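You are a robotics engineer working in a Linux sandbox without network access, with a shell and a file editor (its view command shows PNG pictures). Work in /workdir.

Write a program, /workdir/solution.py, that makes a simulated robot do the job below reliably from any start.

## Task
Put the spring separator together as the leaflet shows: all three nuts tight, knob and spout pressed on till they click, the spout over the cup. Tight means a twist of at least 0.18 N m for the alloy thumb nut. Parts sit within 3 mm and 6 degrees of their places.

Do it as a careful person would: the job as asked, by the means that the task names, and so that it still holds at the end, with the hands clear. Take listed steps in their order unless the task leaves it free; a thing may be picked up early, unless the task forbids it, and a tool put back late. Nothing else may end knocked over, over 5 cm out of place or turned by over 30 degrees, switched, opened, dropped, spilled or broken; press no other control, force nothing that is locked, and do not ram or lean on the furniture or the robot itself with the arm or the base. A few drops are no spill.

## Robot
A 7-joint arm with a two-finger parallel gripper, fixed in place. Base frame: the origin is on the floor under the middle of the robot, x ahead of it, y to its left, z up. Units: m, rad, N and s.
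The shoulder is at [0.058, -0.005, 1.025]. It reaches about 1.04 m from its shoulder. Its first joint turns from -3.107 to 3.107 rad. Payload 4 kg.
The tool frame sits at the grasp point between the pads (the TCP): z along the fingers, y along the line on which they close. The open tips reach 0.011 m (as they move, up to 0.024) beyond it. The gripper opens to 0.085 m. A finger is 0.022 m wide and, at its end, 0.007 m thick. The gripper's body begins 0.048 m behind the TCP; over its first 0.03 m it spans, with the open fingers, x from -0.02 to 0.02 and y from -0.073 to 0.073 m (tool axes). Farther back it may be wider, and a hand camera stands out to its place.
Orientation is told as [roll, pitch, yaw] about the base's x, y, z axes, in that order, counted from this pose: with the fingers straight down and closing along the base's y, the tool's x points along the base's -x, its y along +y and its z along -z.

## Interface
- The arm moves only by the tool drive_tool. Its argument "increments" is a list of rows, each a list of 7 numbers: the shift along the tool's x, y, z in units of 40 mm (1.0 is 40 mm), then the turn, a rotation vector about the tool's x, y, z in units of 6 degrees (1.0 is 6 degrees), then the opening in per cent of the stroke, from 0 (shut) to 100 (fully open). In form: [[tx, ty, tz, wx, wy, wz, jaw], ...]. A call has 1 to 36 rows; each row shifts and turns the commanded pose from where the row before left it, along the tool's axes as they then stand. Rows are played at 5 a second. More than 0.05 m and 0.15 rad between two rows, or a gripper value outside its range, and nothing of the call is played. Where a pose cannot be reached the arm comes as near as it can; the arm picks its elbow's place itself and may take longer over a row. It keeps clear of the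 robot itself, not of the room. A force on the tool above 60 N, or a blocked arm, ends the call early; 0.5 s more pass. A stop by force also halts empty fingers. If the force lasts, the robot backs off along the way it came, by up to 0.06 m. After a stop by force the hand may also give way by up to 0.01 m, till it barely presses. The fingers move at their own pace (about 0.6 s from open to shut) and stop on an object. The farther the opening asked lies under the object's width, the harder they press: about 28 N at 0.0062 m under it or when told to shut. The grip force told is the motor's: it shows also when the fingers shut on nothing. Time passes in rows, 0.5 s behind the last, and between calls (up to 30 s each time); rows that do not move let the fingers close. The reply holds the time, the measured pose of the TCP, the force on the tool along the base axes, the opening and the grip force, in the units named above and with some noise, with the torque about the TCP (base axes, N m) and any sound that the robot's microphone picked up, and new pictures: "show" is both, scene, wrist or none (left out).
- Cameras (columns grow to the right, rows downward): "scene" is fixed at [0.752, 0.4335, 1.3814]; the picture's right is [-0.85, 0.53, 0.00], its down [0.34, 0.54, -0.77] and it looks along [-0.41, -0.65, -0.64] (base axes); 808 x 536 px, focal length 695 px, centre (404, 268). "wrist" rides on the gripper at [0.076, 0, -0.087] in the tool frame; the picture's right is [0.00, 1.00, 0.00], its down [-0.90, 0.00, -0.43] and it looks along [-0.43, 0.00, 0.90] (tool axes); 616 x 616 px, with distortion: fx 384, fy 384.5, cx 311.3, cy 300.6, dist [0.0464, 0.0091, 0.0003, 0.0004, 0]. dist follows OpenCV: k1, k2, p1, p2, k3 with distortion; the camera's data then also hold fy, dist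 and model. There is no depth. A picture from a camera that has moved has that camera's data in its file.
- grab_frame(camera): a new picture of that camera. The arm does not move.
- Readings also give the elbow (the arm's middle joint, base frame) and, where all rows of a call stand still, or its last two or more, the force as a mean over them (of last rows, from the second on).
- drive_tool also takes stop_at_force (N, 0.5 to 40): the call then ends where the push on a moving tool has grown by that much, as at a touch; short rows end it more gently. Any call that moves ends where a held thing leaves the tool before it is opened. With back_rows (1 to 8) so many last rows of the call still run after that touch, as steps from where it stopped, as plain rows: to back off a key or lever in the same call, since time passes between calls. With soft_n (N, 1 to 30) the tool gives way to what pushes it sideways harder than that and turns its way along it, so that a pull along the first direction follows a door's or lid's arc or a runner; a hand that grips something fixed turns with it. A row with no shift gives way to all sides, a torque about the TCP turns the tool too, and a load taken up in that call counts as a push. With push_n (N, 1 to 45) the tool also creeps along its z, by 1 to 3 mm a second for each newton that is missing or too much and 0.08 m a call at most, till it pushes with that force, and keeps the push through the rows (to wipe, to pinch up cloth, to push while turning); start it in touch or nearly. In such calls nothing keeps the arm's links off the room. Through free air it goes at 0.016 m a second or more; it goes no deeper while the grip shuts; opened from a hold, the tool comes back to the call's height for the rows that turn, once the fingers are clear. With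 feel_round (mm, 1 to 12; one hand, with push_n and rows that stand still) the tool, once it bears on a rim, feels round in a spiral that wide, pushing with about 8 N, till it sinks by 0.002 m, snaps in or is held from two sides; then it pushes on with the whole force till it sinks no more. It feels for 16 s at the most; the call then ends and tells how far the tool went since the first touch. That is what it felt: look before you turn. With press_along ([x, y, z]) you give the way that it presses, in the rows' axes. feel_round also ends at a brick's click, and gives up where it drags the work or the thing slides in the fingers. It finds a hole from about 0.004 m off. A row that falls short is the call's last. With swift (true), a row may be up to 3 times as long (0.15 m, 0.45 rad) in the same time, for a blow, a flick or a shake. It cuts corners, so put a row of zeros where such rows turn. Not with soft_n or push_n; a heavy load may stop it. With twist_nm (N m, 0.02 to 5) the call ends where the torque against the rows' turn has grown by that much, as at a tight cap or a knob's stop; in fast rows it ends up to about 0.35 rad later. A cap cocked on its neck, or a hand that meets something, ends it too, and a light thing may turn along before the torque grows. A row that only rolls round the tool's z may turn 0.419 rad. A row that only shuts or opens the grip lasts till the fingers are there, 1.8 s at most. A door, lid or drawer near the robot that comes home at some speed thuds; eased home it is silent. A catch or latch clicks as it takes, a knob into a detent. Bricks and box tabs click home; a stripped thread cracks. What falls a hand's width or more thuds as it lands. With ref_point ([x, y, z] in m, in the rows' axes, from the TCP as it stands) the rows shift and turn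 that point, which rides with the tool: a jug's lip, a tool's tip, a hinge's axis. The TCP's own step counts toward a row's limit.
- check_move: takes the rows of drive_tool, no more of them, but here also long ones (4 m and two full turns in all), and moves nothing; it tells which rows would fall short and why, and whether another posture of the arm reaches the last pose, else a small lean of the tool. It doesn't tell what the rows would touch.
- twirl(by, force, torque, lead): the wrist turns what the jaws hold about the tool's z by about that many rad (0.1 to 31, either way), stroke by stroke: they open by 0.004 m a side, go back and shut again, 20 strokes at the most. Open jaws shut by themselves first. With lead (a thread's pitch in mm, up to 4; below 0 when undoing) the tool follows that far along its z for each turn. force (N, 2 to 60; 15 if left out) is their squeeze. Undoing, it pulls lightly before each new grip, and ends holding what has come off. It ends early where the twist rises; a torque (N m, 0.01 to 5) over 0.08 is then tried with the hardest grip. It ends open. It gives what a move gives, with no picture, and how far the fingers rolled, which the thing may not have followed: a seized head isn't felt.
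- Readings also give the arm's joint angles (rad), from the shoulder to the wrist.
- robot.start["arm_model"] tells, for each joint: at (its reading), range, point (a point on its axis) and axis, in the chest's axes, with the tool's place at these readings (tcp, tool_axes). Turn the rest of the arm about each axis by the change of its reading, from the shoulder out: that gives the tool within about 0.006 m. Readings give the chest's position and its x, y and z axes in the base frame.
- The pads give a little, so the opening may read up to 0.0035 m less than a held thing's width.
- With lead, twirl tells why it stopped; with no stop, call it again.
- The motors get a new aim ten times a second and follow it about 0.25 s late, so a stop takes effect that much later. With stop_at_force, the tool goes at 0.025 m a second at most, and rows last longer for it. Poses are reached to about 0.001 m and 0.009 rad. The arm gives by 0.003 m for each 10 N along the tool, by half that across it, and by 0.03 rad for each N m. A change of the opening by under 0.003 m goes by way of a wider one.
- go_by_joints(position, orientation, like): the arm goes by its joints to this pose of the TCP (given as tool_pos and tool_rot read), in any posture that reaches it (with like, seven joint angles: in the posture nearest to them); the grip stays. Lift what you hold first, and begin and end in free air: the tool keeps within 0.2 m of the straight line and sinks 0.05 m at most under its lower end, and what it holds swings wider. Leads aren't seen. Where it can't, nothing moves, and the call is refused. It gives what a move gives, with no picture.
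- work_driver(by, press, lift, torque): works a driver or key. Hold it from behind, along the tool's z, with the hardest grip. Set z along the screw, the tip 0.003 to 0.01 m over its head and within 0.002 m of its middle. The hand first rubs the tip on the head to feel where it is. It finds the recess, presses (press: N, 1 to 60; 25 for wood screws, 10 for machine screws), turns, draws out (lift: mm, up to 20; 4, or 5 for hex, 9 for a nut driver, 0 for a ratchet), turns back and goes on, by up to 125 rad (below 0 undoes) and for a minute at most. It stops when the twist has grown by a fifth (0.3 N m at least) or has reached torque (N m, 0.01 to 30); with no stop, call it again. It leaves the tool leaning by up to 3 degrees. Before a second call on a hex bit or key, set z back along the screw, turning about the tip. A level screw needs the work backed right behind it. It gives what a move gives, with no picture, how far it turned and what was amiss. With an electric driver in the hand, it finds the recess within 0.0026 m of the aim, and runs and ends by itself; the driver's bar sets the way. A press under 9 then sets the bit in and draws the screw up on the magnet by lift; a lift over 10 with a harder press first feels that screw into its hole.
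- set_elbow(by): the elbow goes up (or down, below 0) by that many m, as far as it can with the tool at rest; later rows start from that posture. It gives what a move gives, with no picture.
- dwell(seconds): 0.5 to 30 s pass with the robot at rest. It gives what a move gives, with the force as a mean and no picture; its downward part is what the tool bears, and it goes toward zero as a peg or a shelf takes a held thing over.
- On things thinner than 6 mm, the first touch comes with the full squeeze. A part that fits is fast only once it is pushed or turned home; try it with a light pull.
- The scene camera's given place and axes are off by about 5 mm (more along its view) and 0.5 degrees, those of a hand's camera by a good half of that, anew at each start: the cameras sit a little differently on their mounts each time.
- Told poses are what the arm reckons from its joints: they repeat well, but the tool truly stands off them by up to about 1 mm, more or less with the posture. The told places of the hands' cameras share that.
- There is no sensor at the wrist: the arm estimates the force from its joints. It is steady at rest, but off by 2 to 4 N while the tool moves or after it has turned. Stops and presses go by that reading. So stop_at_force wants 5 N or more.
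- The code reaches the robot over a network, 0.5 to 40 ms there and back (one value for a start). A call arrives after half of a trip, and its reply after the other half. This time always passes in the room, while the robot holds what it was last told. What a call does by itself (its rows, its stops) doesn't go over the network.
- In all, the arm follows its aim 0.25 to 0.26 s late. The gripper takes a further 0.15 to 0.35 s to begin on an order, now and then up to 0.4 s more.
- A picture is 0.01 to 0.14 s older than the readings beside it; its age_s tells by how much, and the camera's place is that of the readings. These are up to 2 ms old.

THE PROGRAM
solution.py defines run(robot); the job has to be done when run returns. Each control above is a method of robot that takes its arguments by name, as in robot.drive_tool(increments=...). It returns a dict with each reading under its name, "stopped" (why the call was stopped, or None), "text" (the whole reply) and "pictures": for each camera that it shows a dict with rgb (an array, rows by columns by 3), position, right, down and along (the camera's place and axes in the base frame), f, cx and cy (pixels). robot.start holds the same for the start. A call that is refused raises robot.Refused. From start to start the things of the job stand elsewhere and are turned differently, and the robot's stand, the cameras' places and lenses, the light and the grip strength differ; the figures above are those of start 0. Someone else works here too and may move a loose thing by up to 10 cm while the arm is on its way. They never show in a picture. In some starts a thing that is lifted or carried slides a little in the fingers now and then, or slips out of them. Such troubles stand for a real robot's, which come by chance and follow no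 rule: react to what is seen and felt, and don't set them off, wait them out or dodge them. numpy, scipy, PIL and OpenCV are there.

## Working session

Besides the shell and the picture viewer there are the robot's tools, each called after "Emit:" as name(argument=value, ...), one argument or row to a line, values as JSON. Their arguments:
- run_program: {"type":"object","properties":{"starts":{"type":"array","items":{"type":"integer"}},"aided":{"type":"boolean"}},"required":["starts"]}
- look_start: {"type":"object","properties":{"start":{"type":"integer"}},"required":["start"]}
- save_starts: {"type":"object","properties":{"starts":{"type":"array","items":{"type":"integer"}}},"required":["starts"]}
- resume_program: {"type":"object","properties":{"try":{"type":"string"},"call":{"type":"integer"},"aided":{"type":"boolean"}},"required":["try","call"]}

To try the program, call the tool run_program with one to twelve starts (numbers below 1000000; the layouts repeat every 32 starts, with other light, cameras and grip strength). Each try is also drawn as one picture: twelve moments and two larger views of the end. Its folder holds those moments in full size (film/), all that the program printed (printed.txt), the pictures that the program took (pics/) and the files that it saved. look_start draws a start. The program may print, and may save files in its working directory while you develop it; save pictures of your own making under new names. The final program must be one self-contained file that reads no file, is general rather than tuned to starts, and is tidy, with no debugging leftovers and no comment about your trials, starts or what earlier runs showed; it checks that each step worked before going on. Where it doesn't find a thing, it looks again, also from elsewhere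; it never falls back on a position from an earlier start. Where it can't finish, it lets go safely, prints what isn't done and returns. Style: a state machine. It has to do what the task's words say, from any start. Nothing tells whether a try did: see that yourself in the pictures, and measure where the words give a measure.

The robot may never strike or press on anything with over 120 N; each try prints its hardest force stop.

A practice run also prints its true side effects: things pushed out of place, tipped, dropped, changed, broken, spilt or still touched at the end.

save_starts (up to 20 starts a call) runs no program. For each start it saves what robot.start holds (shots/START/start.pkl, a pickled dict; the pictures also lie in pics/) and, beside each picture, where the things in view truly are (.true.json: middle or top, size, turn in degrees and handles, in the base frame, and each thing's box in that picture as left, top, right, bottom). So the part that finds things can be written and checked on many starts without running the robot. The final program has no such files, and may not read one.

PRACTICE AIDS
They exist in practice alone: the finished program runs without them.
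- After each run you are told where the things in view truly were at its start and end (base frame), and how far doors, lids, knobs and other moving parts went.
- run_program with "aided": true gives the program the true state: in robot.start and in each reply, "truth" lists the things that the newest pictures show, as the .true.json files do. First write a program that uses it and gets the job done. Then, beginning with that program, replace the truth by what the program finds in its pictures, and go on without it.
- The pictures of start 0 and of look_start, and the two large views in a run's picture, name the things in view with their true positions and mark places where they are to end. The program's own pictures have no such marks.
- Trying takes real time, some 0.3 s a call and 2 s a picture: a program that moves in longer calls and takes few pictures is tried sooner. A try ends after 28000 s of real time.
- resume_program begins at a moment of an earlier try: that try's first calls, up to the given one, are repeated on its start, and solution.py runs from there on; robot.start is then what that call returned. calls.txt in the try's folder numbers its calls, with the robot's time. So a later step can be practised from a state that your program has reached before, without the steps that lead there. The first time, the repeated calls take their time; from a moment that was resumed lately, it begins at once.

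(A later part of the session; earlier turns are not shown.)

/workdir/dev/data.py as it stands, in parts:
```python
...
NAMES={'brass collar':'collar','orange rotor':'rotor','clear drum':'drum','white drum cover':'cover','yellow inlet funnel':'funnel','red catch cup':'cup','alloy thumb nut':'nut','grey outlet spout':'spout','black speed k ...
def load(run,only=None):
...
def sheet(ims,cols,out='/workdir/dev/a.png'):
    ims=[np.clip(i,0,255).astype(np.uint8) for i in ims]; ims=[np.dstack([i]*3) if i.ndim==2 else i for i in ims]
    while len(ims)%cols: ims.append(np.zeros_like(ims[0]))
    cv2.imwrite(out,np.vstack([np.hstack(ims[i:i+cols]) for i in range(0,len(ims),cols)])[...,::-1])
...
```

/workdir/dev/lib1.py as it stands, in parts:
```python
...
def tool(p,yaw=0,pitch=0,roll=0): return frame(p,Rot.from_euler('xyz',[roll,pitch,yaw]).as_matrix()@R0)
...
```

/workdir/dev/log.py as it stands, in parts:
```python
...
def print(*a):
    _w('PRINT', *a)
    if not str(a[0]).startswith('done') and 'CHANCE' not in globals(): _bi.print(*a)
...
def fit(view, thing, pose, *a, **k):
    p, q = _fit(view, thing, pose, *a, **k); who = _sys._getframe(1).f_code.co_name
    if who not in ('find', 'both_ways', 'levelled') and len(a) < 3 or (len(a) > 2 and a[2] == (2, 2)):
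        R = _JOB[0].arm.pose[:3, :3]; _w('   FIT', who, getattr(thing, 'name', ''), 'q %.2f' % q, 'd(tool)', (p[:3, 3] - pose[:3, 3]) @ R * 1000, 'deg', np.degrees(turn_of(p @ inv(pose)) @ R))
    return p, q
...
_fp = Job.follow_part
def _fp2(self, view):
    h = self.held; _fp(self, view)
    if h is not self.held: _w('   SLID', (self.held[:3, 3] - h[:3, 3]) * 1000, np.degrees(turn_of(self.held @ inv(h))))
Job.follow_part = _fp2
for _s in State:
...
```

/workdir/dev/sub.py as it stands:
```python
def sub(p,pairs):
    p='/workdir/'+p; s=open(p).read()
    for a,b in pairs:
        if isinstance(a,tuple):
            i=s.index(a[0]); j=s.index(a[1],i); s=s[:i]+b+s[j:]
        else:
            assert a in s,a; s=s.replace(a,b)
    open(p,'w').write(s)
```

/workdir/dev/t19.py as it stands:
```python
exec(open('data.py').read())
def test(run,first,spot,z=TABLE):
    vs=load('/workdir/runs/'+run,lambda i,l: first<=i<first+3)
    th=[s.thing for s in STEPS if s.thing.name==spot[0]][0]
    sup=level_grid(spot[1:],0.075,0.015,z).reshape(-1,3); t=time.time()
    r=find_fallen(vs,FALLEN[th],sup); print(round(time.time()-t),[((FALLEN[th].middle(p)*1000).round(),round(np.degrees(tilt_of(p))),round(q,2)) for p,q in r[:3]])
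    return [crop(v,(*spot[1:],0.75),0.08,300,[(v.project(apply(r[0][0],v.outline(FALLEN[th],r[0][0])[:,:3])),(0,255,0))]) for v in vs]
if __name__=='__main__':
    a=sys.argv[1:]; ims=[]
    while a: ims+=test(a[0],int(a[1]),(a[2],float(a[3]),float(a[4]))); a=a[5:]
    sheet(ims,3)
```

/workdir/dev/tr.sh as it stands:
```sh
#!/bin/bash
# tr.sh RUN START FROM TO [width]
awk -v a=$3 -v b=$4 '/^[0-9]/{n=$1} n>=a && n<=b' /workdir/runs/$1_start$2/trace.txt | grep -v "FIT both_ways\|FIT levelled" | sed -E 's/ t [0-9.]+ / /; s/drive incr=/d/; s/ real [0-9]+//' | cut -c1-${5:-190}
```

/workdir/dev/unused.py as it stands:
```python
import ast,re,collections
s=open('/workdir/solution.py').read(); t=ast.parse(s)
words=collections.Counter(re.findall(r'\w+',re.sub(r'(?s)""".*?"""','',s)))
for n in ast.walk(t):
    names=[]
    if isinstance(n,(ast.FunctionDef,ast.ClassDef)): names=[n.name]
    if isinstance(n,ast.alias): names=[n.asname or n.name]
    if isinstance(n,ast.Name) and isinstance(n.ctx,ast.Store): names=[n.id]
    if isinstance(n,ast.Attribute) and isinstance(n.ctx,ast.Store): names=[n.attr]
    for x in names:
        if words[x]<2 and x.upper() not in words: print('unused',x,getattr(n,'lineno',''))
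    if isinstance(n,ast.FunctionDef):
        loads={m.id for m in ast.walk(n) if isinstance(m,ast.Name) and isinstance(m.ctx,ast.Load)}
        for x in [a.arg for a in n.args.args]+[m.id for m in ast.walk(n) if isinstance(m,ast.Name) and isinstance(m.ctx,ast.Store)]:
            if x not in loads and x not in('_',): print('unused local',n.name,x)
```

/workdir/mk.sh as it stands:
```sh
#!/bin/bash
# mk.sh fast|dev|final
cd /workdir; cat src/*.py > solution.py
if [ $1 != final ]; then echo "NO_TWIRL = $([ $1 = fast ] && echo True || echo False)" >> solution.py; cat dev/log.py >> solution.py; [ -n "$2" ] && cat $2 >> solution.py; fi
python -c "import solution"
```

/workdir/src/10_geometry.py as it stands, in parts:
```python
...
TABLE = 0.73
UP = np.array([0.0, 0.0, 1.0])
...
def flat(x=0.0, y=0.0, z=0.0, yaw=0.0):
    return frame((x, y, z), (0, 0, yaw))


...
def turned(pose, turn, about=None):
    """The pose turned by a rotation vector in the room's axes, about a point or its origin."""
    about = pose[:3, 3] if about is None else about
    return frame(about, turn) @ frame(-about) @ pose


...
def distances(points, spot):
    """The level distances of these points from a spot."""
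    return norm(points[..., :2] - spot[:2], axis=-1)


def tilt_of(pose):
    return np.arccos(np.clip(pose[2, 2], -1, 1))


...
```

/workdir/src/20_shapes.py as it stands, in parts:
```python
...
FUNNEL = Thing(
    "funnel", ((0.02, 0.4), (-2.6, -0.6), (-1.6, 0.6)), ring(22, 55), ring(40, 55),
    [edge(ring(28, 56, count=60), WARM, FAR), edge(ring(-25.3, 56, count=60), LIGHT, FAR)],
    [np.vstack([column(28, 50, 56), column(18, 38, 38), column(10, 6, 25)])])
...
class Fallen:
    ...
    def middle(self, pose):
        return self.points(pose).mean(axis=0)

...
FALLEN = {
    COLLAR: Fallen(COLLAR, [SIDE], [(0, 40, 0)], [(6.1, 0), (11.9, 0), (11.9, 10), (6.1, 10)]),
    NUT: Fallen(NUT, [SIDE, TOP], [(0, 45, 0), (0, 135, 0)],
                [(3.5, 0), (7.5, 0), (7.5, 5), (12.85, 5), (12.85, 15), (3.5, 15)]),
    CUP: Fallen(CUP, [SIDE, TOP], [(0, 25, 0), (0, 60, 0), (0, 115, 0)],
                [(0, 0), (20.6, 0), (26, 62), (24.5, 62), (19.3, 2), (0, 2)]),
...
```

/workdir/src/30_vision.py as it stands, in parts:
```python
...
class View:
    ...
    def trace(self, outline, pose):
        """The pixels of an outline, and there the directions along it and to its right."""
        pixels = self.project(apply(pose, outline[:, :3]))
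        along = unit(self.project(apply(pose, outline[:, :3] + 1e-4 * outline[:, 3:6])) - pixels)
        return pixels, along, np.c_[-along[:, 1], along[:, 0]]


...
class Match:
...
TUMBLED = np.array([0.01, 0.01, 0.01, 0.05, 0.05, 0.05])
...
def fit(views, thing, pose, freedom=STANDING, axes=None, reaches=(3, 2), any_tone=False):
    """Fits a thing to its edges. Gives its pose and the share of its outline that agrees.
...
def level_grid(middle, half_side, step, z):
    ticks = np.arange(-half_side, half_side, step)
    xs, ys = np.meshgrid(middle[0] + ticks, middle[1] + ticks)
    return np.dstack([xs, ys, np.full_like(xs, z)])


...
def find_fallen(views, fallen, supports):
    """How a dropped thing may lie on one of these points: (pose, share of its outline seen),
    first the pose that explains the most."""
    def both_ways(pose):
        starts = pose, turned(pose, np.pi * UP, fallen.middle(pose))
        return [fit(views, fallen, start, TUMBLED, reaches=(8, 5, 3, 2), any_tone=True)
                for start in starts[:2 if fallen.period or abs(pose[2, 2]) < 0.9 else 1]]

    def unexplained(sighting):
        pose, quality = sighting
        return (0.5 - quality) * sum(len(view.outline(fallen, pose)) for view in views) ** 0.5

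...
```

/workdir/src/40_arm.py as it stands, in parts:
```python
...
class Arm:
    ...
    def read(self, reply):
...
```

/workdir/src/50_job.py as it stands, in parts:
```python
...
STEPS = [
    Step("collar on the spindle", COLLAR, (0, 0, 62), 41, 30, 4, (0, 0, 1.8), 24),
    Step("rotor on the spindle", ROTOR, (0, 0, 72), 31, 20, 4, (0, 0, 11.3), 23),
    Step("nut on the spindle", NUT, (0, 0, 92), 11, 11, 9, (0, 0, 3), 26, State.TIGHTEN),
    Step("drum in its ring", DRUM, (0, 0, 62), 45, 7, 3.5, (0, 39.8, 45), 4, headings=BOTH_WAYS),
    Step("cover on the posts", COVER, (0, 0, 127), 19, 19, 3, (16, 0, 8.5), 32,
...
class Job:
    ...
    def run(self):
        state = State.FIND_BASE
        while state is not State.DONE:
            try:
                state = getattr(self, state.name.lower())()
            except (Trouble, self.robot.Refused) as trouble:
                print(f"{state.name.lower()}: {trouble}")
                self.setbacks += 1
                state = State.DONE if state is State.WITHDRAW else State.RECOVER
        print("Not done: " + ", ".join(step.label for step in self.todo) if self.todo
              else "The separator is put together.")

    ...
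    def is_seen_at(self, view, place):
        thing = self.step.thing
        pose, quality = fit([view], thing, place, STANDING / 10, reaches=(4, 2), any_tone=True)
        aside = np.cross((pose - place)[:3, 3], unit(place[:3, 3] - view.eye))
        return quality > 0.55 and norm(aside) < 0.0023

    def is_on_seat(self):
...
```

```bash
cd /workdir && cat > /tmp/e.py <<'EOF'
exec(open('dev/sub.py').read())
sub('dev/log.py', [("h = self.held; _fp(self, view)","h = self.held; q = _fp(self, view)"),("Job.follow_part = _fp2","    return q\nJob.follow_part = _fp2")])
sub('src/50_job.py', [("except (Trouble, self.robot.Refused) as trouble:","except (Trouble, self.robot.Refused, ValueError, cv2.error) as trouble:")])
EOF
python /tmp/e.py; ./mk.sh fast dev/x_fault.py; dev/tr.sh 023 13 333 340 180; dev/tr.sh 023 65 214 224 180
```

```text
333 LOOK 73 [0.586, 0.3, 0.898] yaw -47.0 tilt 1 z [0.89, 0.905] in tool [ 0.1  0.2 18.9]
   FIT follow_part nut q 0.89 d(tool) [ 0.09  0.16 -0.44] deg [-0.    0.66  0.  ]
334 d3 [0.5856, 0.3, 0.9109] [0.002, -0.002, -1.578] F [0.9, 1.4, 0.7] w 0.0251 43 q [0.3, -0.5, 0.4, 0.8] <[ 0.   0.4 19.9] tilt 1>  
== insert nut on the left post call 334
335 d2 stop=6 [0.5855, 0.2998, 0.905] [0.002, -0.004, -1.578] F [0.1, 0.9, 0.7] w 0.0251 43 q [0.3, -0.5, 0.4, 0.8] <[ 0.3  0.5 19. ] tilt 1>  
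336 d1 [0.5856, 0.2998, 0.9051] [0.002, -0.003, -1.569] F [0.4, 1.2, 0.0] w 0.0251 43 q [0.3, -0.5, 0.4, 0.8] <[ 0.3  0.4 19.1] tilt 1>  
337 d1 [0.5855, 0.2999, 0.905] [0.002, -0.003, -1.569] F [-0.1, 0.7, 0.7] w 0.0251 42 q [0.3, -0.5, 0.4, 0.8] <[ 0.2  0.5 19. ] tilt 1>  
338 d9 stop=6 [0.5854, 0.3004, 0.9017] [0.006, 0.009, -1.571] F [0.6, -1.9, -0.5] w 0.0251 43 q [0.3, -0.5, 0.4, 0.8] <[ 0.4 -0.5 19.7] tilt 2> stopped in row 5: TOUCH 
339 LOOK 74 [0.585, 0.301, 0.882] yaw -47.0 tilt 2 z [0.874, 0.89] in tool [ 0.4 -0.5 19.7]
   FIT follow_part nut q 0.84 d(tool) [ 0.04 -0.13 -0.33] deg [0.   0.32 0.  ]
214 d5 [0.5427, 0.0137, 0.7881] [-0.065, 0.711, -2.264] F [0.5, -0.8, -2.9] w 0.018 28 q [-1.0, -1.0, 0.8, 0.6] <[ -3.3 -14.8  20.8] tilt 95>  
== carry spout in the cover call 214
215 d7 [0.5426, 0.0151, 0.9972] [-0.065, 0.711, -2.264] F [0.6, -2.3, -1.3] w 0.018 28 q [-1.2, -1.5, 0.5, 0.6] <[ -3.4 -15.8  20.8] tilt 95>  
216 d25 [0.5134, 0.2599, 0.9959] [1.52, 0.04, -2.437] F [2.0, -1.9, -1.9] w 0.018 28 q [1.0, -0.1, 1.3, -1.0] <[ -2.8 -15.7  21.2] tilt 6>  
217 d4 [0.5142, 0.2594, 0.9222] [1.518, 0.04, -2.437] F [2.2, 0.1, -1.3] w 0.018 28 q [1.1, -0.0, 1.2, -1.1] <[ -3.  -15.   20.3] tilt 6>  
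218 LOOK 52 [0.525, 0.243, 0.906] yaw -90.0 tilt 6 z [0.876, 0.935] in tool [ -3.  -15.   20.3]
219 d3 [0.5144, 0.2594, 0.917] [1.518, 0.04, -2.437] F [1.5, -1.6, -1.3] w 0.018 28 q [1.1, -0.0, 1.2, -1.1] <[ -3.2 -15.8  20.2] tilt 6>  
== insert spout in the cover call 219
220 d2 stop=6 [0.5144, 0.2592, 0.9112] [1.52, 0.04, -2.437] F [0.6, -0.1, 0.5] w 0.018 27 q [1.1, -0.0, 1.2, -1.1] <[ -3.8 -16.   20.8] tilt 6>  
221 d1 [0.5152, 0.2585, 0.9113] [1.518, 0.04, -2.445] F [-0.7, 1.0, -0.2] w 0.018 28 q [1.1, -0.0, 1.2, -1.1] <[ -3.  -15.1  20.4] tilt 6>  
222 d8 stop=6 [0.5147, 0.2586, 0.9075] [1.524, 0.044, -2.447] F [1.3, -0.5, 1.7] w 0.018 27 q [1.1, -0.0, 1.2, -1.1] <[ -2.7 -15.4  20.7] tilt 6> stopped in row 5: TOUCH 
223 LOOK 53 [0.526, 0.242, 0.891] yaw -91.0 tilt 6 z [0.861, 0.92] in tool [ -2.7 -15.4  20.7]
```

Emit:
run_program(
  starts=[13,28,66,68],
  aided=true,
)

```text
start 13: the program ran to its end; ended at 1418 s after 566 calls; force stops 0; side effects: none; picture: runs/024_start13/film.png
truly, at the start (base frame, m): brass collar middle [0.46, 0.005, 0.735], turned -153.0 degrees; orange rotor middle [0.386, 0.308, 0.74], turned -111.0 degrees; clear drum middle [0.7, 0.42, 0.762], turned -132.0 degrees; white drum cover middle [0.5, -0.135, 0.742], turned -49.0 degrees; yellow inlet funnel middle [0.715, 0.192, 0.761], turned 84.0 degrees; red catch cup middle [0.408, 0.445, 0.761], turned -91.0 degrees; alloy thumb nut middle [0.565, 0.397, 0.737], turned -40.0 degrees; alloy thumb nut middle [0.533, 0.109, 0.737], turned -31.0 degrees; alloy thumb nut middle [0.601, 0.086, 0.737], turned -121.0 degrees; grey outlet spout middle [0.704, 0.081, 0.765], turned -6.0 degrees; black speed knob middle [0.461, 0.121, 0.739], turned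 -34.0 degrees; red barrel tray middle [0.665, -0.455, 0.735], turned -90.0 degrees
truly, at the end (base frame, m): brass collar middle [0.46, 0.005, 0.735], turned -153.0 degrees; orange rotor middle [0.386, 0.308, 0.74], turned -111.0 degrees; clear drum middle [0.584, 0.24, 0.824], turned -163.0 degrees; white drum cover middle [0.585, 0.24, 0.869], turned -90.0 degrees; yellow inlet funnel middle [0.601, 0.24, 0.89], turned 100.0 degrees; red catch cup middle [0.489, 0.239, 0.773], turned -98.0 degrees; alloy thumb nut middle [0.575, 0.272, 0.876], turned 5.0 degrees; alloy thumb nut middle [0.585, 0.18, 0.876], turned 14.0 degrees; alloy thumb nut middle [0.585, 0.3, 0.876], turned -45.0 degrees; grey outlet spout middle [0.526, 0.24, 0.88], turned -90.0 degrees; black speed knob middle [0.485, 0.187, 0.752], turned 11.0 degrees; blue separator base middle [0.547, 0.24, 0.803], turned -90.0 degrees; funnel and spout holder middle [0.71, 0.122, 0.739], turned -96.0 degrees; spring separator leaflet middle [0.895, 0.215, 0.863], turned -95.0 degrees

start 28: the program ran to its end; ended at 2149 s after 1013 calls; force stops 0; side effects: sep collar on the floor; picture: runs/024_start28/film.png
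truly, at the start (base frame, m): brass collar middle [0.736, 0.395, 0.735], turned 161.0 degrees; orange rotor middle [0.497, 0.386, 0.74], turned 94.0 degrees; clear drum middle [0.621, 0.287, 0.762], turned -76.0 degrees; white drum cover middle [0.592, -0.058, 0.742], turned -112.0 degrees; yellow inlet funnel middle [0.738, 0.013, 0.761], turned 89.0 degrees; red catch cup middle [0.747, 0.268, 0.761], turned -176.0 degrees; alloy thumb nut middle [0.604, -0.227, 0.737], turned -60.0 degrees; alloy thumb nut middle [0.463, 0.157, 0.737], turned -115.0 degrees; alloy thumb nut middle [0.448, -0.037, 0.737], turned 91.0 degrees; grey outlet spout middle [0.736, -0.098, 0.765], turned -1.0 degrees; black speed knob middle [0.413, 0.045, 0.739], turned 133.0 degrees; blue separator base middle [0.598, 0.14, 0.803], turned -90.0 degrees
truly, at the end (base frame, m): orange rotor middle [0.635, 0.141, 0.802], turned -180.0 degrees; clear drum middle [0.634, 0.14, 0.824], turned -62.0 degrees; white drum cover middle [0.635, 0.14, 0.869], turned -90.0 degrees; yellow inlet funnel middle [0.651, 0.14, 0.89], turned 103.0 degrees; red catch cup middle [0.54, 0.141, 0.773], turned 104.0 degrees; alloy thumb nut middle [0.635, 0.08, 0.876], turned -14.0 degrees; alloy thumb nut middle [0.635, 0.2, 0.876], turned -66.0 degrees; alloy thumb nut middle [0.635, 0.14, 0.836], turned 132.0 degrees; grey outlet spout middle [0.576, 0.141, 0.88], turned -90.0 degrees; black speed knob middle [0.535, 0.087, 0.752], turned -166.0 degrees; blue separator base middle [0.597, 0.14, 0.803], turned -90.0 degrees; spring separator leaflet middle [0.928, 0.171, 0.863], turned -102.0 degrees; funnel and spout holder middle [0.737, -0.057, 0.739], turned -91.0 degrees

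start 66: the program crashed; ended at 2192 s after 682 calls; force stops 0; side effects: none; picture: runs/024_start66/film.png
truly, at the start (base frame, m): brass collar middle [0.662, 0.385, 0.735], turned 74.0 degrees; orange rotor middle [0.459, 0.343, 0.74], turned 168.0 degrees; clear drum middle [0.558, 0.384, 0.762], turned -1.0 degrees; white drum cover middle [0.648, -0.15, 0.742], turned 166.0 degrees; yellow inlet funnel middle [0.789, 0.047, 0.761], turned 93.0 degrees; red catch cup middle [0.776, 0.324, 0.761], turned -174.0 degrees; alloy thumb nut middle [0.49, 0.056, 0.737], turned -140.0 degrees; alloy thumb nut middle [0.614, 0.053, 0.737], turned -96.0 degrees; alloy thumb nut middle [0.636, 0.304, 0.737], turned 14.0 degrees; grey outlet spout middle [0.795, -0.064, 0.765], turned 3.0 degrees; black speed knob middle [0.463, -0.005, 0.739], turned -16.0 degrees
truly, at the end (base frame, m): brass collar middle [0.662, 0.385, 0.735], turned 74.0 degrees; orange rotor middle [0.459, 0.343, 0.74], turned 168.0 degrees; clear drum middle [0.685, 0.191, 0.824], turned 0.0 degrees; white drum cover middle [0.685, 0.191, 0.869], turned -90.0 degrees; red catch cup middle [0.59, 0.191, 0.773], turned 170.0 degrees; alloy thumb nut middle [0.664, 0.222, 0.87], turned 132.0 degrees; grey outlet spout middle [0.963, -0.154, 0.74], turned -176.0 degrees; black speed knob middle [0.585, 0.137, 0.752], turned 49.0 degrees; blue separator base middle [0.647, 0.19, 0.803], turned -90.0 degrees
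Traceback (most recent call last):
  File "solution.py", line 1832, in run
    job.run()
    ~~~~~~~^^
  File "solution.py", line 1127, in run
    state = getattr(self, state.name.lower())()
  File "solution.py", line 1781, in g
    held = self.held; _TAG[0] = name; _w('==', name, self.todo[0].label if self.todo else '', 'call', _N[0]); r = f(self)
                                                                                                                  ~^^^^^^
  File "solution.py", line 1562, in examine
    part, quality = self.look_round(spot)
                    ~~~~~~~~~~~~~~~^^^^^^
  File "solution.py", line 1393, in look_round
    go(hand_pose((*spot[:2], level), bearing(spot) + twist))
    ~~^^^^^^^^^^^^^^^^^^^^^^^^^^^^^^^^^^^^^^^^^^^^^^^^^^^^^^
  File "solution.py", line 1344, in travel
    arm.move(at_least(arm.aim, level))
    ~~~~~~~~^^^^^^^^^^^^^^^^^^^^^^^^^^
  File "solution.py", line 863, in move
    stop = self.follow(poses + poses[-1:])
  File "solution.py", line 1814, in _follow2
    return _follow(self, poses, **k)
  File "solution.py", line 836, in follow
    stop = self.read(self.robot.drive_tool(increments=rows, **options))
                     ~~~~~~~~~~~~~~~~~~~~~^^^^^^^^^^^^^^^^^^^^^^^^^^^^
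  File "solution.py", line 1742, in call
    if _N[0] > 1100 or _tm.time() - s.t0 > (2400 if NO_TWIRL else 4500): raise SystemError('watchdog')
                                                                         ^^^^^^^^^^^^^^^^^^^^^^^^^^^^^
SystemError: watchdog

start 68: the program ran to its end; ended at 1641 s after 801 calls; force stops 0; side effects: none; picture: runs/024_start68/film.png
truly, at the start (base frame, m): brass collar middle [0.617, 0.353, 0.735], turned 147.0 degrees; orange rotor middle [0.396, 0.431, 0.74], turned 159.0 degrees; clear drum middle [0.728, 0.476, 0.762], turned -164.0 degrees; white drum cover middle [0.542, -0.149, 0.742], turned 169.0 degrees; yellow inlet funnel middle [0.646, 0.094, 0.761], turned 98.0 degrees; red catch cup middle [0.539, 0.379, 0.761], turned -75.0 degrees; alloy thumb nut middle [0.48, 0.021, 0.737], turned -28.0 degrees; alloy thumb nut middle [0.768, 0.278, 0.737], turned 77.0 degrees; alloy thumb nut middle [0.459, 0.205, 0.737], turned -47.0 degrees; grey outlet spout middle [0.662, -0.016, 0.765], turned 8.0 degrees; black speed knob middle [0.774, 0.027, 0.739], turned -15.0 degrees; funnel and spout holder middle [0.656, 0.024, 0.739], turned -82.0 degrees; blue separator base middle [0.598, 0.24, 0.803], turned -90.0 degrees
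truly, at the end (base frame, m): orange rotor middle [0.635, 0.241, 0.812], turned 180.0 degrees; clear drum middle [0.634, 0.24, 0.824], turned 180.0 degrees; white drum cover middle [0.635, 0.241, 0.869], turned -90.0 degrees; yellow inlet funnel middle [0.647, 0.109, 0.773], turned 101.0 degrees; red catch cup middle [0.54, 0.24, 0.773], turned -106.0 degrees; alloy thumb nut middle [0.635, 0.18, 0.876], turned 129.0 degrees; alloy thumb nut middle [0.635, 0.3, 0.876], turned 103.0 degrees; alloy thumb nut middle [0.635, 0.24, 0.836], turned -30.0 degrees; grey outlet spout middle [0.576, 0.24, 0.88], turned -90.0 degrees; black speed knob middle [0.535, 0.187, 0.752], turned 45.0 degrees; blue separator base middle [0.597, 0.24, 0.803], turned -90.0 degrees; funnel and spout holder middle [0.656, 0.024, 0.739], turned -82.0 degrees; spring separator leaflet middle [0.936, 0.249, 0.863], turned -88.0 degrees
```

```bash
cd /workdir && for s in 13 28 66 68; do echo "--- $s"; awk '/^[0-9]/{n=$1} /PRINT|LANDED/{print n,$0}' runs/024_start$s/trace.txt | sed 's/PRINT //' | cut -c1-150; done
```

```text
--- 13
35    LANDED [([0.479, 0.396, 0.753], 85)]
35 carry: INJECTED DROP cup
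117 done: cup in its ring
140 done: knob on its peg
162 done: drum in its ring
187 done: cover on the posts
200    LANDED [([0.638, 0.118, 0.74], 93)]
200 carry: INJECTED DROP spout
317 done: spout in the cover
340 done: funnel in the cover
363 done: nut on the left post
379    LANDED [([0.575, 0.271, 0.876], 90), ([0.533, 0.109, 0.737], 0), ([0.585, 0.3, 0.876], 0)]
379 carry: INJECTED DROP nut
505 grasp: the nut is not in the fingers
565 done: nut on the right post
566 Not done: collar on the spindle, rotor on the spindle, nut on the spindle
--- 28
34    LANDED [([0.67, 0.577, 0.005], 0)]
34 OFF TABLE
34 carry: INJECTED DROP collar
34 SKIP collar on the spindle
81 inspect: the rotor is not on its seat
107 locate: the rotor is not to be seen
149 regrip: the rotor is not in the fingers
188 regrip: the rotor is not in the fingers
229 regrip: the rotor is not in the fingers
271 regrip: the rotor is not in the fingers
312 regrip: the rotor is not in the fingers
352 regrip: the rotor is not in the fingers
352 SKIP rotor on the spindle
386    LANDED [([0.604, -0.227, 0.737], 0), ([0.517, 0.01, 0.737], 180), ([0.448, -0.037, 0.737], 0)]
386 carry: INJECTED DROP nut
445 grasp: the nut is not in the fingers
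475 carry: the part slipped out of the fingers
556 done: nut on the spindle
579 done: drum in its ring
602 done: cover on the posts
631 done: nut on the left post
657 done: nut on the right post
665 done: left post nut tight
679    LANDED [([0.721, 0.382, 0.753], 85)]
679 carry: INJECTED DROP cup
762 done: cup in its ring
776    LANDED [([0.417, 0.045, 0.739], 0)]
776 carry: INJECTED DROP knob
825 done: knob on its peg
841    LANDED [([0.674, -0.047, 0.746], 115)]
841 carry: INJECTED DROP spout
913 carry: the part slipped out of the fingers
989 done: spout in the cover
1012 done: funnel in the cover
1013 The separator is put together.
--- 66
46 done: cup in its ring
59    LANDED [([0.462, -0.006, 0.739], 0)]
59 carry: INJECTED DROP knob
107 done: knob on its peg
131 done: drum in its ring
155 done: cover on the posts
168    LANDED [([0.963, -0.154, 0.74], 93)]
168 carry: INJECTED DROP spout
206 examine: the hand cannot get at the spout
216 examine: the hand cannot get at the spout
226 examine: the hand cannot get at the spout
238 examine: the hand cannot get at the spout
248 examine: the hand cannot get at the spout
260 examine: the hand cannot get at the spout
270 examine: the hand cannot get at the spout
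270 SKIP spout in the cover
311 done: funnel in the cover
326    LANDED [([0.49, 0.056, 0.737], 0), ([0.664, 0.222, 0.87], 180), ([0.636, 0.304, 0.737], 0)]
326 carry: INJECTED DROP nut
420 examine: the hand cannot get at the nut
486 done: nut on the left post
636    LANDED [([0.608, 0.007, 0.737], 180), ([0.664, 0.222, 0.87], 180), ([0.685, 0.25, 0.876], 0)]
636 carry: INJECTED DROP nut
--- 68
49 done: collar on the spindle
63    LANDED [([0.393, 0.433, 0.74], 0)]
63 carry: INJECTED DROP rotor
111 done: rotor on the spindle
124    LANDED [([0.48, 0.021, 0.737], 0), ([0.768, 0.278, 0.737], 0), ([0.459, 0.204, 0.737], 0)]
124 carry: INJECTED DROP nut
181 grasp: the nut is not in the fingers
221 done: nut on the spindle
246 inspect: the drum is not on its seat
269 done: drum in its ring
284 grasp: the cover is not in the fingers
336 done: cover on the posts
355 carry: the part slipped out of the fingers
391 set_down: the part slipped out of the fingers
441 done: nut on the left post
461    LANDED [([0.479, 0.021, 0.737], 0), ([0.635, 0.3, 0.876], 0), ([0.635, 0.24, 0.836], 0)]
461 carry: INJECTED DROP nut
499 carry: the part slipped out of the fingers
595 done: nut on the right post
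603 done: left post nut tight
624 done: cup in its ring
648 done: knob on its peg
665    LANDED [([0.488, 0.05, 0.74], 93)]
665 carry: INJECTED DROP spout
733 done: spout in the cover
747    LANDED [([0.647, 0.109, 0.773], 0)]
747 carry: INJECTED DROP funnel
772 examine: the funnel is not to be found
797 examine: the funnel is not to be found
797 SKIP funnel in the cover
801 The separator is put together.
```

```bash
cd /workdir && dev/tr.sh 024 68 764 773 200 | grep -v "^[0-9]* d"; for a in "13 505" "28 445" "68 181" "68 284"; do set -- $a; echo "--- $a"; dev/tr.sh 024 $1 $(($2-12)) $2 200 | grep "LOOK\|FALLEN\|^$2" | tail -3;  done;  for a in "28 475" "28 913" "68 355" "68 391" "68 499"; do set -- $a; echo "--- $a"; dev/tr.sh 024 $1 $(($2-2)) $2 220 | grep -v "^==\|PRINT";  done
```

```text
765 LOOK 181
   BASE [634.57 240.75] deg 0.09 leaflet (array([934.2 , 259.76]), -88) [('funnel', [645.0, 113.0])]
== locate funnel in the cover call 765
== examine funnel in the cover call 765
768 LOOK 182 [0.647, 0.109, 0.773] yaw 101.0 tilt 0 z [0.748, 0.798] in tool [  4.2  -4.1 166.3]
770 LOOK 183 [0.647, 0.109, 0.773] yaw 101.0 tilt 0 z [0.748, 0.798] in tool [  2.1   5.2 166.6]
772 LOOK 184 [0.647, 0.109, 0.773] yaw 101.0 tilt 0 z [0.748, 0.798] in tool [ -5.6   0.4 167.8]
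   FALLEN 18s [652 107 780] t16 q0.49 | [650 114 780] t16 q0.48 | [641 107 780] t17 q0.48
== examine funnel in the cover call 772
PRINT examine: the funnel is not to be found
== recover funnel in the cover call 772
--- 13 505
494 LOOK 121
   FALLEN 42s [803 273 753] t83 q0.62 | [810 270 772] t52 q0.52 | [795 274 726] t81 q0.52
505 d2 [0.7884, 0.2773, 0.7661] [0.319, 0.635, -3.014] F [-0.2, 0.7, -1.0] w 0.0 30 q [0.7, 0.3, 0.6, -1.0]   
--- 28 445
436 LOOK 135 [0.448, -0.037, 0.737] yaw 91.0 tilt 0 z [0.73, 0.745] in tool [ -0.9  -0.3 103. ]
   FALLEN 6s [448 -37 737] t0 q0.88 | [448 -37 744] t180 q0.52 | [443 -38 740] t77 q0.44
445 d2 [0.4484, -0.0377, 0.7575] [0.0, 0.009, 3.051] F [0.2, -0.9, -0.8] w 0.0 33 q [-0.6, -0.7, 0.9, -0.8]   
--- 68 181
172 LOOK 43 [0.459, 0.204, 0.737] yaw -29.0 tilt 0 z [0.73, 0.745] in tool [ -0.2  -1.8 103. ]
   FALLEN 3s [459 205 737] t0 q0.87 | [459 205 744] t180 q0.51 | [462 202 741] t77 q0.43
181 d2 [0.4582, 0.2047, 0.7575] [-0.002, -0.005, -2.609] F [-0.1, 0.2, -0.3] w 0.0 16 q [0.0, -0.7, 0.9, -0.7]   
--- 68 284
274 LOOK 67 [0.542, -0.149, 0.742] yaw 169.0 tilt 0 z [0.73, 0.754] in tool [-14.2  -1.6  98.9]
282 LOOK 68 [0.542, -0.149, 0.742] yaw 169.0 tilt 0 z [0.73, 0.754] in tool [-15.2  -0.4  19.9]
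284 d5 [0.5397, -0.1632, 0.7923] [-0.002, 0.004, 1.37] F [0.6, -3.3, 0.0] w 0.0 16 q [-0.5, -0.3, 0.3, -1.7] <[-13.6   0.5  50.2] tilt 0> stopped in row 5: the held thing left the tool 
--- 28 475
473 d5 [0.3904, -0.0957, 0.787] [0.002, 0.002, 2.875] F [0.7, -2.5, -0.2] w 0.0252 42 q [-0.8, -0.8, 0.9, -0.9] <[-0.6 -0.6 20. ] tilt 1>  
474 d6 [0.3892, -0.0953, 0.9574] [0.003, 0.002, 2.876] F [-1.3, -1.0, -0.6] w 0.0252 42 q [-1.2, -1.2, 0.4, -0.5] <[-0.3 -0.3 19.4] tilt 1>  
475 d11 [0.5324, 0.0437, 0.9576] [-0.001, 0.001, -2.874] F [0.0, -1.5, -0.2] w 0.0 32 q [-0.5, -1.1, 0.6, -0.4] <[-115.5   63.7  220.4] tilt 0> stopped in row 8: the held thing left the tool {'heard': 'thud'}
--- 28 913
911 d5 [0.5832, -0.0932, 0.7891] [0.157, -0.004, -1.051] F [-0.9, -0.9, -0.9] w 0.0181 42 q [-0.9, -1.3, 1.3, 1.4] <[ 1.1 15.6 21.8] tilt 93>  
912 d7 [0.5826, -0.0932, 0.9909] [0.157, -0.004, -1.051] F [1.4, -0.1, -2.3] w 0.0181 42 q [-0.9, -1.6, 1.0, 1.6] <[ 0.8 16.1 21.7] tilt 93>  
913 d34 [0.5806, -0.0351, 0.9895] [0.075, 0.45, -1.611] F [1.3, 0.8, -1.4] w 0.0 33 q [-0.9, -1.6, 0.7, 1.1] <[-113.4   -5.1  222.5] tilt 93> stopped in row 11: the held thing left the tool {'heard': 'thud'}
--- 68 355
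353 d5 [0.5358, 0.482, 0.7875] [-0.005, 0.004, -2.443] F [-1.2, -1.5, -0.8] w 0.026 20 q [0.5, -0.9, 0.8, -0.4] <[-0.6  1.  19.5] tilt 1>  
354 d6 [0.5358, 0.4809, 0.9576] [-0.005, 0.004, -2.443] F [-0.9, -1.3, -1.3] w 0.026 20 q [0.6, -0.9, 0.8, -0.3] <[-0.5  0.9 19.6] tilt 1>  
355 d7 [0.6341, 0.2994, 0.9561] [-0.005, 0.009, -2.615] F [-1.1, 1.1, -0.8] w 0.0 15 q [0.2, -0.9, 0.8, -0.3] <[-30.2  52.4 119.6] tilt 0> stopped in row 7: the held thing left the tool {'heard': 'thud'}
--- 68 391
389 d2 [0.6066, 0.3486, 0.7586] [-0.012, -0.484, -0.957] F [1.3, -0.5, 0.3] w 0.0252 20 q [0.5, -0.8, 1.2, 0.9]   
390 d5 [0.6057, 0.3493, 0.7892] [-0.012, -0.484, -0.957] F [-0.4, -1.5, -1.1] w 0.0252 19 q [0.5, -0.8, 1.2, 0.9] <[ 1.2 -0.2 23.3] tilt 0>  
391 d6 [0.6054, 0.3502, 0.9662] [-0.005, -0.476, -0.957] F [2.1, 0.3, -0.3] w 0.0 16 q [0.6, -0.9, 1.2, 1.2] <[-35.6 -38.5 165. ] tilt 0> stopped in row 6: the held thing left the tool 
--- 68 499
497 d5 [0.479, 0.0208, 0.7888] [0.0, 0.002, 3.136] F [-0.1, -1.2, -2.0] w 0.026 20 q [-0.4, -0.7, 0.7, -0.7] <[-0.   0.8 20.8] tilt 1>  
498 d6 [0.4786, 0.0219, 0.9592] [0.0, 0.002, 3.138] F [0.2, -2.1, -1.2] w 0.026 19 q [-0.6, -0.9, 0.5, -0.5] <[ 0.4  0.9 21.2] tilt 1>  
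499 d8 [0.6022, 0.1486, 0.9594] [-0.005, -0.002, -2.916] F [1.3, -1.2, 0.6] w 0.0 16 q [-0.1, -0.9, 0.6, -0.4] <[ 52.7 -81.1 123.7] tilt 0> stopped in row 7: the held thing left the tool {'heard': 'thud'}
```

```bash
cd /workdir/dev && cat > t24.py <<'EOF'
from t19 import *
sheet(test('024_start68',182,('funnel',0.645,0.113),0.748),3)
vs=load('/workdir/runs/024_start68',lambda i,l: 182<=i<185); F=FALLEN[FUNNEL]
p,q=fit(vs,F,flat(0.647,0.109,0.742),TUMBLED,reaches=(8,5,3,2),any_tone=True); print(F.middle(p),np.degrees(tilt_of(p)),q)
EOF
python t24.py; cd ..; dev/tr.sh 024 68 786 798 200 | grep -v "^[0-9]* d"
```

```text
23 [(array([647., 110., 774.]), 0, np.float64(0.71)), (array([647., 110., 774.]), 0, np.float64(0.7)), (array([647., 110., 774.]), 0, np.float64(0.7))]
[0.6464 0.1098 0.7789] 0.2148430169955847 0.43448275862068964
786 LOOK 190
788 LOOK 191
790 LOOK 192
   BASE [634.57 240.75] deg 0.09 leaflet (array([934.2 , 256.76]), -88) [('funnel', [653.0, 113.0])]
== locate funnel in the cover call 790
== examine funnel in the cover call 790
793 LOOK 193 [0.647, 0.109, 0.773] yaw 101.0 tilt 0 z [0.748, 0.798] in tool [  6.1   5.4 167.9]
795 LOOK 194 [0.647, 0.109, 0.773] yaw 101.0 tilt 0 z [0.748, 0.798] in tool [ -6.7   4.6 167.6]
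797 LOOK 195 [0.647, 0.109, 0.773] yaw 101.0 tilt 0 z [0.748, 0.798] in tool [ -1.7  -8.4 167.9]
   FALLEN 28s [650 106 779] t13 q0.52 | [647 109 781] t1 q0.49 | [648 115 780] t14 q0.47
== examine funnel in the cover call 797
PRINT examine: the funnel is not to be found
PRINT SKIP funnel in the cover
```

View /workdir/dev/a.png

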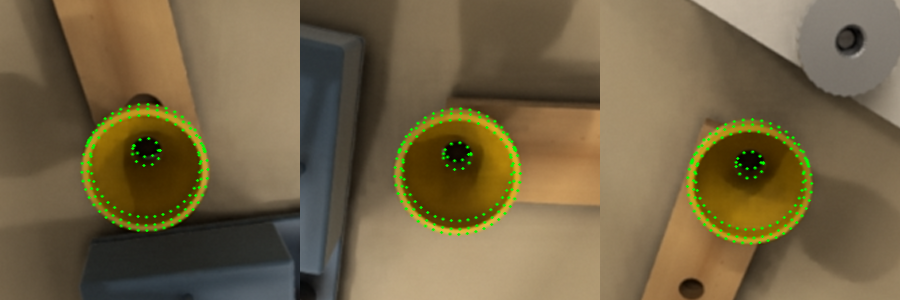

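```bash
cd /workdir && cat > /tmp/e.py <<'EOF'
exec(open('dev/sub.py').read())
sub('src/30_vision.py', [(("    def both_ways(pose):","    def unexplained("),'''    def fits_from(pose):
        """Fits it closely and loosely, and also turned round if that makes a difference."""
        starts = [(pose, (3, 2)), (pose, (8, 5, 3, 2))]
        if fallen.period or abs(pose[2, 2]) < 0.9:
            starts.append((turned(pose, np.pi * UP, fallen.middle(pose)), (8, 5, 3, 2)))
        return [fit(views, fallen, start, TUMBLED, reaches=reaches, any_tone=True)
                for start, reaches in starts]

'''),("both_ways(","fits_from(")])
sub('dev/log.py',[("'both_ways'","'fits_from'")])
EOF
python /tmp/e.py; grep -n "both_ways\|fits_from" src/*.py dev/log.py | cut -c1-140; cd dev; cat > t25.py <<'EOF'
exec(open('data.py').read())
from multiprocessing import Pool
TH={s.thing.name:s.thing for s in STEPS}
def cases():
    out=[]
    for run in sorted(glob.glob('/workdir/runs/02[0-4]*')):
        L=pickle.load(open(run+'/views.pkl','rb')); seen=set(); last=None; name=None
        for line in open(run+'/trace.txt'):
            if line.startswith('== examine'): name=line.split()[2]
            m=re.match(r'\d+ LOOK (\d+)',line)
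            if m: last=int(m[1])
            if 'FALLEN' in line and name in ('funnel','cup'):
                l=L[last]; ts=[t for t in l['truth'] if NAMES.get(t['name'])==name and norm(np.array(t['centre'][:2])-l['tool'][:2,3])<0.05]
                if ts and tuple(ts[0]['centre']) not in seen: seen.add(tuple(ts[0]['centre'])); out.append((run,last-2,name,ts[0],line.split('|')[0].strip()))
    return out
def one(c):
    run,first,name,t,old=c; vs=load(run,lambda i,l: first<=i<first+3); F=FALLEN[TH[name]]
    z=max(TABLE,t['foot_top_z'][0]) if t['tilt'] in (0,180) else (TABLE if t['centre'][2]<0.77 else t['centre'][2]-0.028)
    sup=level_grid(vs[0].tool[:3,3],0.075,0.015,z).reshape(-1,3); sup=sup[distances(sup,vs[0].tool[:3,3])<0.075]; t0=time.time()
    p,q=find_fallen(vs,F,sup)[0]
    return f"{run[-11:]} {first} {name} true {t['centre']} {t['tilt']} old {old} new {time.time()-t0:.0f}s {(F.middle(p)*1000).round()} t{np.degrees(tilt_of(p)):.0f} q{q:.2f}"
if __name__=='__main__':
    C=cases(); print(len(C))
    with Pool(2) as p:
        for r in p.imap(one,C): print(r)
EOF
OMP_NUM_THREADS=1 timeout 560 python t25.py
```

```text
src/30_vision.py:233:    def fits_from(pose):
src/30_vision.py:258:            sightings += fits_from(pose)
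src/30_vision.py:260:        sightings += fits_from(turned(pose, np.pi * pose[:3, 2], fallen.middle(pose)))
src/30_vision.py:262:            sightings += fits_from(pose @ flat(z=shift))
dev/log.py:53:    if who not in ('find', 'fits_from', 'levelled') and len(a) < 3 or (len(a) > 2 and a[2] == (2, 2)):
35
020_start11 126 funnel true [0.735, 0.291, 0.749] 65 old FALLEN 19s [735 291 750] t65 q0.74 new 21s [735. 291. 750.] t65 q0.75
020_start11 129 funnel true [0.566, 0.451, 0.755] 0 old FALLEN 18s [565 451 756] t0 q0.69 new 25s [566. 451. 756.] t0 q0.70
020_start17 19 cup true [0.455, -0.056, 0.761] 0 old FALLEN 31s [455 -56 753] t0 q0.64 new 13s [455. -55. 753.] t0 q0.65
020_start17 92 funnel true [0.621, -0.09, 0.761] 0 old FALLEN 31s [622 -90 762] t0 q0.83 new 16s [621. -90. 762.] t0 q0.84
020_start19 19 cup true [0.664, 0.277, 0.761] 0 old FALLEN 37s [664 276 753] t0 q0.69 new 15s [664. 276. 752.] t0 q0.70
020_start21 58 cup true [0.78, 0.122, 0.753] 85 old FALLEN 21s [776 130 752] t85 q0.82 new 16s [776. 130. 752.] t85 q0.82
020_start21 117 funnel true [0.747, 0.041, 0.773] 180 old FALLEN 19s [747  41 773] t179 q0.67 new 16s [747.  41. 773.] t179 q0.68
020_start24 50 cup true [0.701, 0.376, 0.753] 85 old FALLEN 28s [702 367 752] t85 q0.91 new 17s [702. 367. 752.] t85 q0.91
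020_start24 53 cup true [0.614, 0.35, 0.753] 85 old FALLEN 18s [619 343 752] t85 q0.85 new 18s [619. 343. 752.] t85 q0.85
020_start24 56 cup true [0.584, 0.379, 0.761] 0 old FALLEN 44s [585 380 753] t0 q0.67 new 19s [585. 380. 753.] t0 q0.67
/020_start8 139 funnel true [0.605, -0.07, 0.755] 180 old FALLEN 14s [605 -69 755] t179 q0.68 new 17s [605. -69. 755.] t179 q0.69
/020_start9 21 cup true [0.585, 0.547, 0.753] 85 old FALLEN 45s [575 542 752] t85 q0.80 new 19s [575. 542. 752.] t85 q0.79
/020_start9 24 cup true [0.406, 0.357, 0.753] 85 old FALLEN 24s [412 351 752] t85 q0.75 new 20s [412. 351. 752.] t85 q0.76
/020_start9 55 funnel true [0.72, 0.162, 0.761] 0 old FALLEN 47s [720 162 761] t1 q0.61 new 23s [720. 162. 761.] t1 q0.69
/021_start0 92 cup true [0.435, 0.062, 0.753] 85 old FALLEN 45s [435  71 752] t85 q0.86 new 19s [435.  71. 752.] t85 q0.86
021_start10 117 funnel true [0.744, 0.083, 0.762] 10 old FALLEN 47s [743  82 762] t10 q0.82 new 24s [743.  82. 762.] t10 q0.83
021_start13 19 cup true [0.41, 0.442, 0.761] 0 old FALLEN 28s [410 443 754] t0 q0.64 new 19s [410. 443. 754.] t0 q0.64
021_start16 91 cup true [0.666, 0.019, 0.753] 85 old FALLEN 24s [660  26 751] t85 q0.84 new 18s [660.  26. 751.] t85 q0.84
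021_start16 94 cup true [0.674, 0.112, 0.761] 0 old FALLEN 17s [674 111 753] t0 q0.69 new 18s [674. 111. 753.] t0 q0.70
021_start16 117 funnel true [0.537, -0.061, 0.761] 0 old FALLEN 33s [536 -62 762] t0 q0.67 new 23s [536. -62. 762.] t0 q0.70
/021_start2 71 funnel true [0.771, 0.152, 0.749] 65 old FALLEN 35s [772 152 749] t65 q0.71 new 18s [772. 152. 749.] t65 q0.71
021_start24 65 cup true [0.702, 0.333, 0.761] 0 old FALLEN 34s [703 333 754] t0 q0.69 new 18s [703. 333. 754.] t0 q0.69
021_start28 164 cup true [0.695, 0.266, 0.761] 0 old FALLEN 19s [695 266 753] t0 q0.71 new 17s [695. 265. 752.] t0 q0.73
/021_start7 98 cup true [0.518, 0.349, 0.753] 85 old FALLEN 63s [523 356 751] t85 q0.84 new 19s [523. 356. 751.] t85 q0.84
022_start67 64 cup true [0.542, 0.241, 0.778] 18 old FALLEN 14s [544 242 769] t18 q0.65 new 17s [543. 242. 770.] t18 q0.65
022_start79 77 funnel true [0.693, 0.187, 0.897] 24 old FALLEN 16s [693 187 898] t24 q0.60 new 20s [693. 187. 898.] t24 q0.62
022_start88 72 cup true [0.797, 0.314, 0.761] 180 old FALLEN 12s [797 314 770] t180 q0.71 new 17s [797. 314. 770.] t180 q0.71
022_start88 75 cup true [0.644, 0.35, 0.753] 85 old FALLEN 14s [649 342 752] t85 q0.86 new 18s [649. 342. 752.] t85 q0.85
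023_start13 21 cup true [0.454, 0.421, 0.753] 85 old FALLEN 16s [447 426 752] t84 q0.86 new 17s [447. 426. 752.] t84 q0.86
023_start13 27 cup true [0.505, 0.48, 0.761] 0 old FALLEN 13s [505 480 754] t0 q0.68 new 19s [505. 480. 754.] t0 q0.68
024_start13 21 cup true [0.479, 0.396, 0.753] 85 old FALLEN 16s [471 402 752] t84 q0.93 new 20s [471. 402. 752.] t84 q0.93
024_start13 24 cup true [0.505, 0.48, 0.761] 0 old FALLEN 12s [505 480 753] t0 q0.67 new 18s [505. 480. 753.] t0 q0.68
024_start28 191 cup true [0.721, 0.382, 0.753] 85 old FALLEN 22s [720 373 752] t85 q0.88 new 18s [720. 373. 752.] t85 q0.88
024_start28 194 cup true [0.628, 0.367, 0.753] 85 old FALLEN 26s [635 360 752] t85 q0.88 new 20s [635. 360. 752.] t85 q0.89
024_start68 182 funnel true [0.647, 0.109, 0.773] 0 old FALLEN 18s [652 107 780] t16 q0.49 new 23s [647. 110. 774.] t0 q0.73
```

```bash
cd /workdir && ./mk.sh final && python dev/unused.py; awk 'length>100' solution.py; grep -n "#" solution.py | grep -v "# ---"; grep -n "open(\|pickle\|truth\|print(" solution.py; sed -n '/^class Job/,/def take_stock/p' solution.py
```

```text
unused local outline self
240:# Shapes are written in mm in each thing's own frame, whose origin lies under it on the table.
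241:# A curve is an array of rows (point, tangent).
617:# How far a thing may shift along, and turn about, three axes.
1060:    # One post nut tightened alone would tip the cover, so the first waits for the second.
1132:                print(f"{state.name.lower()}: {trouble}")
1135:        print("Not done: " + ", ".join(step.label for step in self.todo) if self.todo
1666:        print(f"done: {step.label}")
class Job:
    """Each state is a method of the same name that gives the next state."""

    def __init__(self, robot):
        self.robot, self.arm = robot, Arm(robot)
        self.todo, self.mounted = list(STEPS), []
        self.base = self.leaflet = self.holder = None
        self.overview, self.loose = [], []
        self.astray, self.spots = set(), []
        self.part = self.grasp_pose = self.held = self.seat = self.seat_pose = None
        self.direct, self.fastened = True, False
        self.setbacks = 0

    def run(self):
        state = State.FIND_BASE
        while state is not State.DONE:
            try:
                state = getattr(self, state.name.lower())()
            except (Trouble, self.robot.Refused, ValueError, cv2.error) as trouble:
                print(f"{state.name.lower()}: {trouble}")
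                self.setbacks += 1
                state = State.DONE if state is State.WITHDRAW else State.RECOVER
        print("Not done: " + ", ".join(step.label for step in self.todo) if self.todo
              else "The separator is put together.")

    @property
    def step(self):
        return self.todo[0]

    def first_state(self):
        """The state with which the step at hand begins."""
        if not self.todo:
            return State.WITHDRAW
        return State.LOCATE if self.step.fetched else State.REGRIP

    def again(self, state):
        """Counts a setback, and goes back to this state unless there have been too many."""
        self.setbacks += 1
        return state if self.setbacks <= PATIENCE else State.WITHDRAW

    # ------------------------------------------------------------------------ what is where

    def mounted_parts(self):
        return [(step.thing, step.seat_on(self.base)) for step in self.mounted]

    def assembly(self):
        """The base and what is mounted on it, as convex blocks in the room."""
        things = [(BASE, self.base)] + self.mounted_parts()
        return [apply(pose, block) for thing, pose in things for block in thing.body]

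    def obstacles(self):
        points = self.assembly() + [ROBOT_COLUMN]
        points += [thing.points(pose) for thing, pose in self.loose if pose is not self.part]
        if self.leaflet is not None:
            points.append(LEAFLET.points(self.leaflet))
        if self.holder is not None:
            points.append(apply(self.holder, HOLDER_BODY))
        return np.vstack(points)

    def is_from_holder(self):
        return self.step.thing in (SPOUT, FUNNEL) and self.step.thing not in self.astray

    def wanted(self, kind):
        return sum(step.thing is kind and step.fetched for step in self.todo)

    def places_of(self, kind):
        return [pose for thing, pose in self.loose if thing is kind]

    def is_in_area(self, points):
        """Whether these points lie near enough to the base, and not behind the leaflet."""
        near = distances(points, self.base[:3, 3]) < 0.65
        if self.leaflet is None:
            return near
        x, y, _ = np.moveaxis(apply(inv(self.leaflet), points), -1, 0)
        return near & ((x < 0) | (np.abs(y) > 0.21 + x / 2))

    def is_plausible(self, thing, pose):
        """Rules out look-alikes: the spout shares its holder with the funnel, and is no knob."""
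        if not self.is_in_area(pose[:3, 3]):
            return False
        if thing is SPOUT:
            return any(gap(pose @ flat(0.075), funnel) < 0.02 for funnel in self.places_of(FUNNEL))
        spout = [place @ flat(x) for place in self.places_of(SPOUT) for x in (0, -0.036, -0.072)]
        return not (thing is KNOB and any(gap(pose, piece) < 0.028 for piece in spout))

    def take_stock(self, views, span):
```

```bash
cd /workdir && cat > /tmp/e.py <<'EOF'
exec(open('dev/sub.py').read())
sub('src/50_job.py', [('''    """Each state is a method of the same name that gives the next state."""
''','''    """The state machine. Each state is a method of the same name that gives the next state.

    loose: (thing, pose) of the parts seen lying about. astray: the kinds that have been dropped.
    spots: where a missing part is still to be looked for.
    part, held, seat: the pose of the part at hand where it lies, in the tool, and when mounted.
    grasp_pose, seat_pose: the tool's poses as it takes that part and as it mounts it.
    direct: that grasp serves to mount the part, without putting it down first.
    """
''')])
EOF
python /tmp/e.py; ./mk.sh final; cp solution.py dev/final_a.py
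```

```text
(no output)
```

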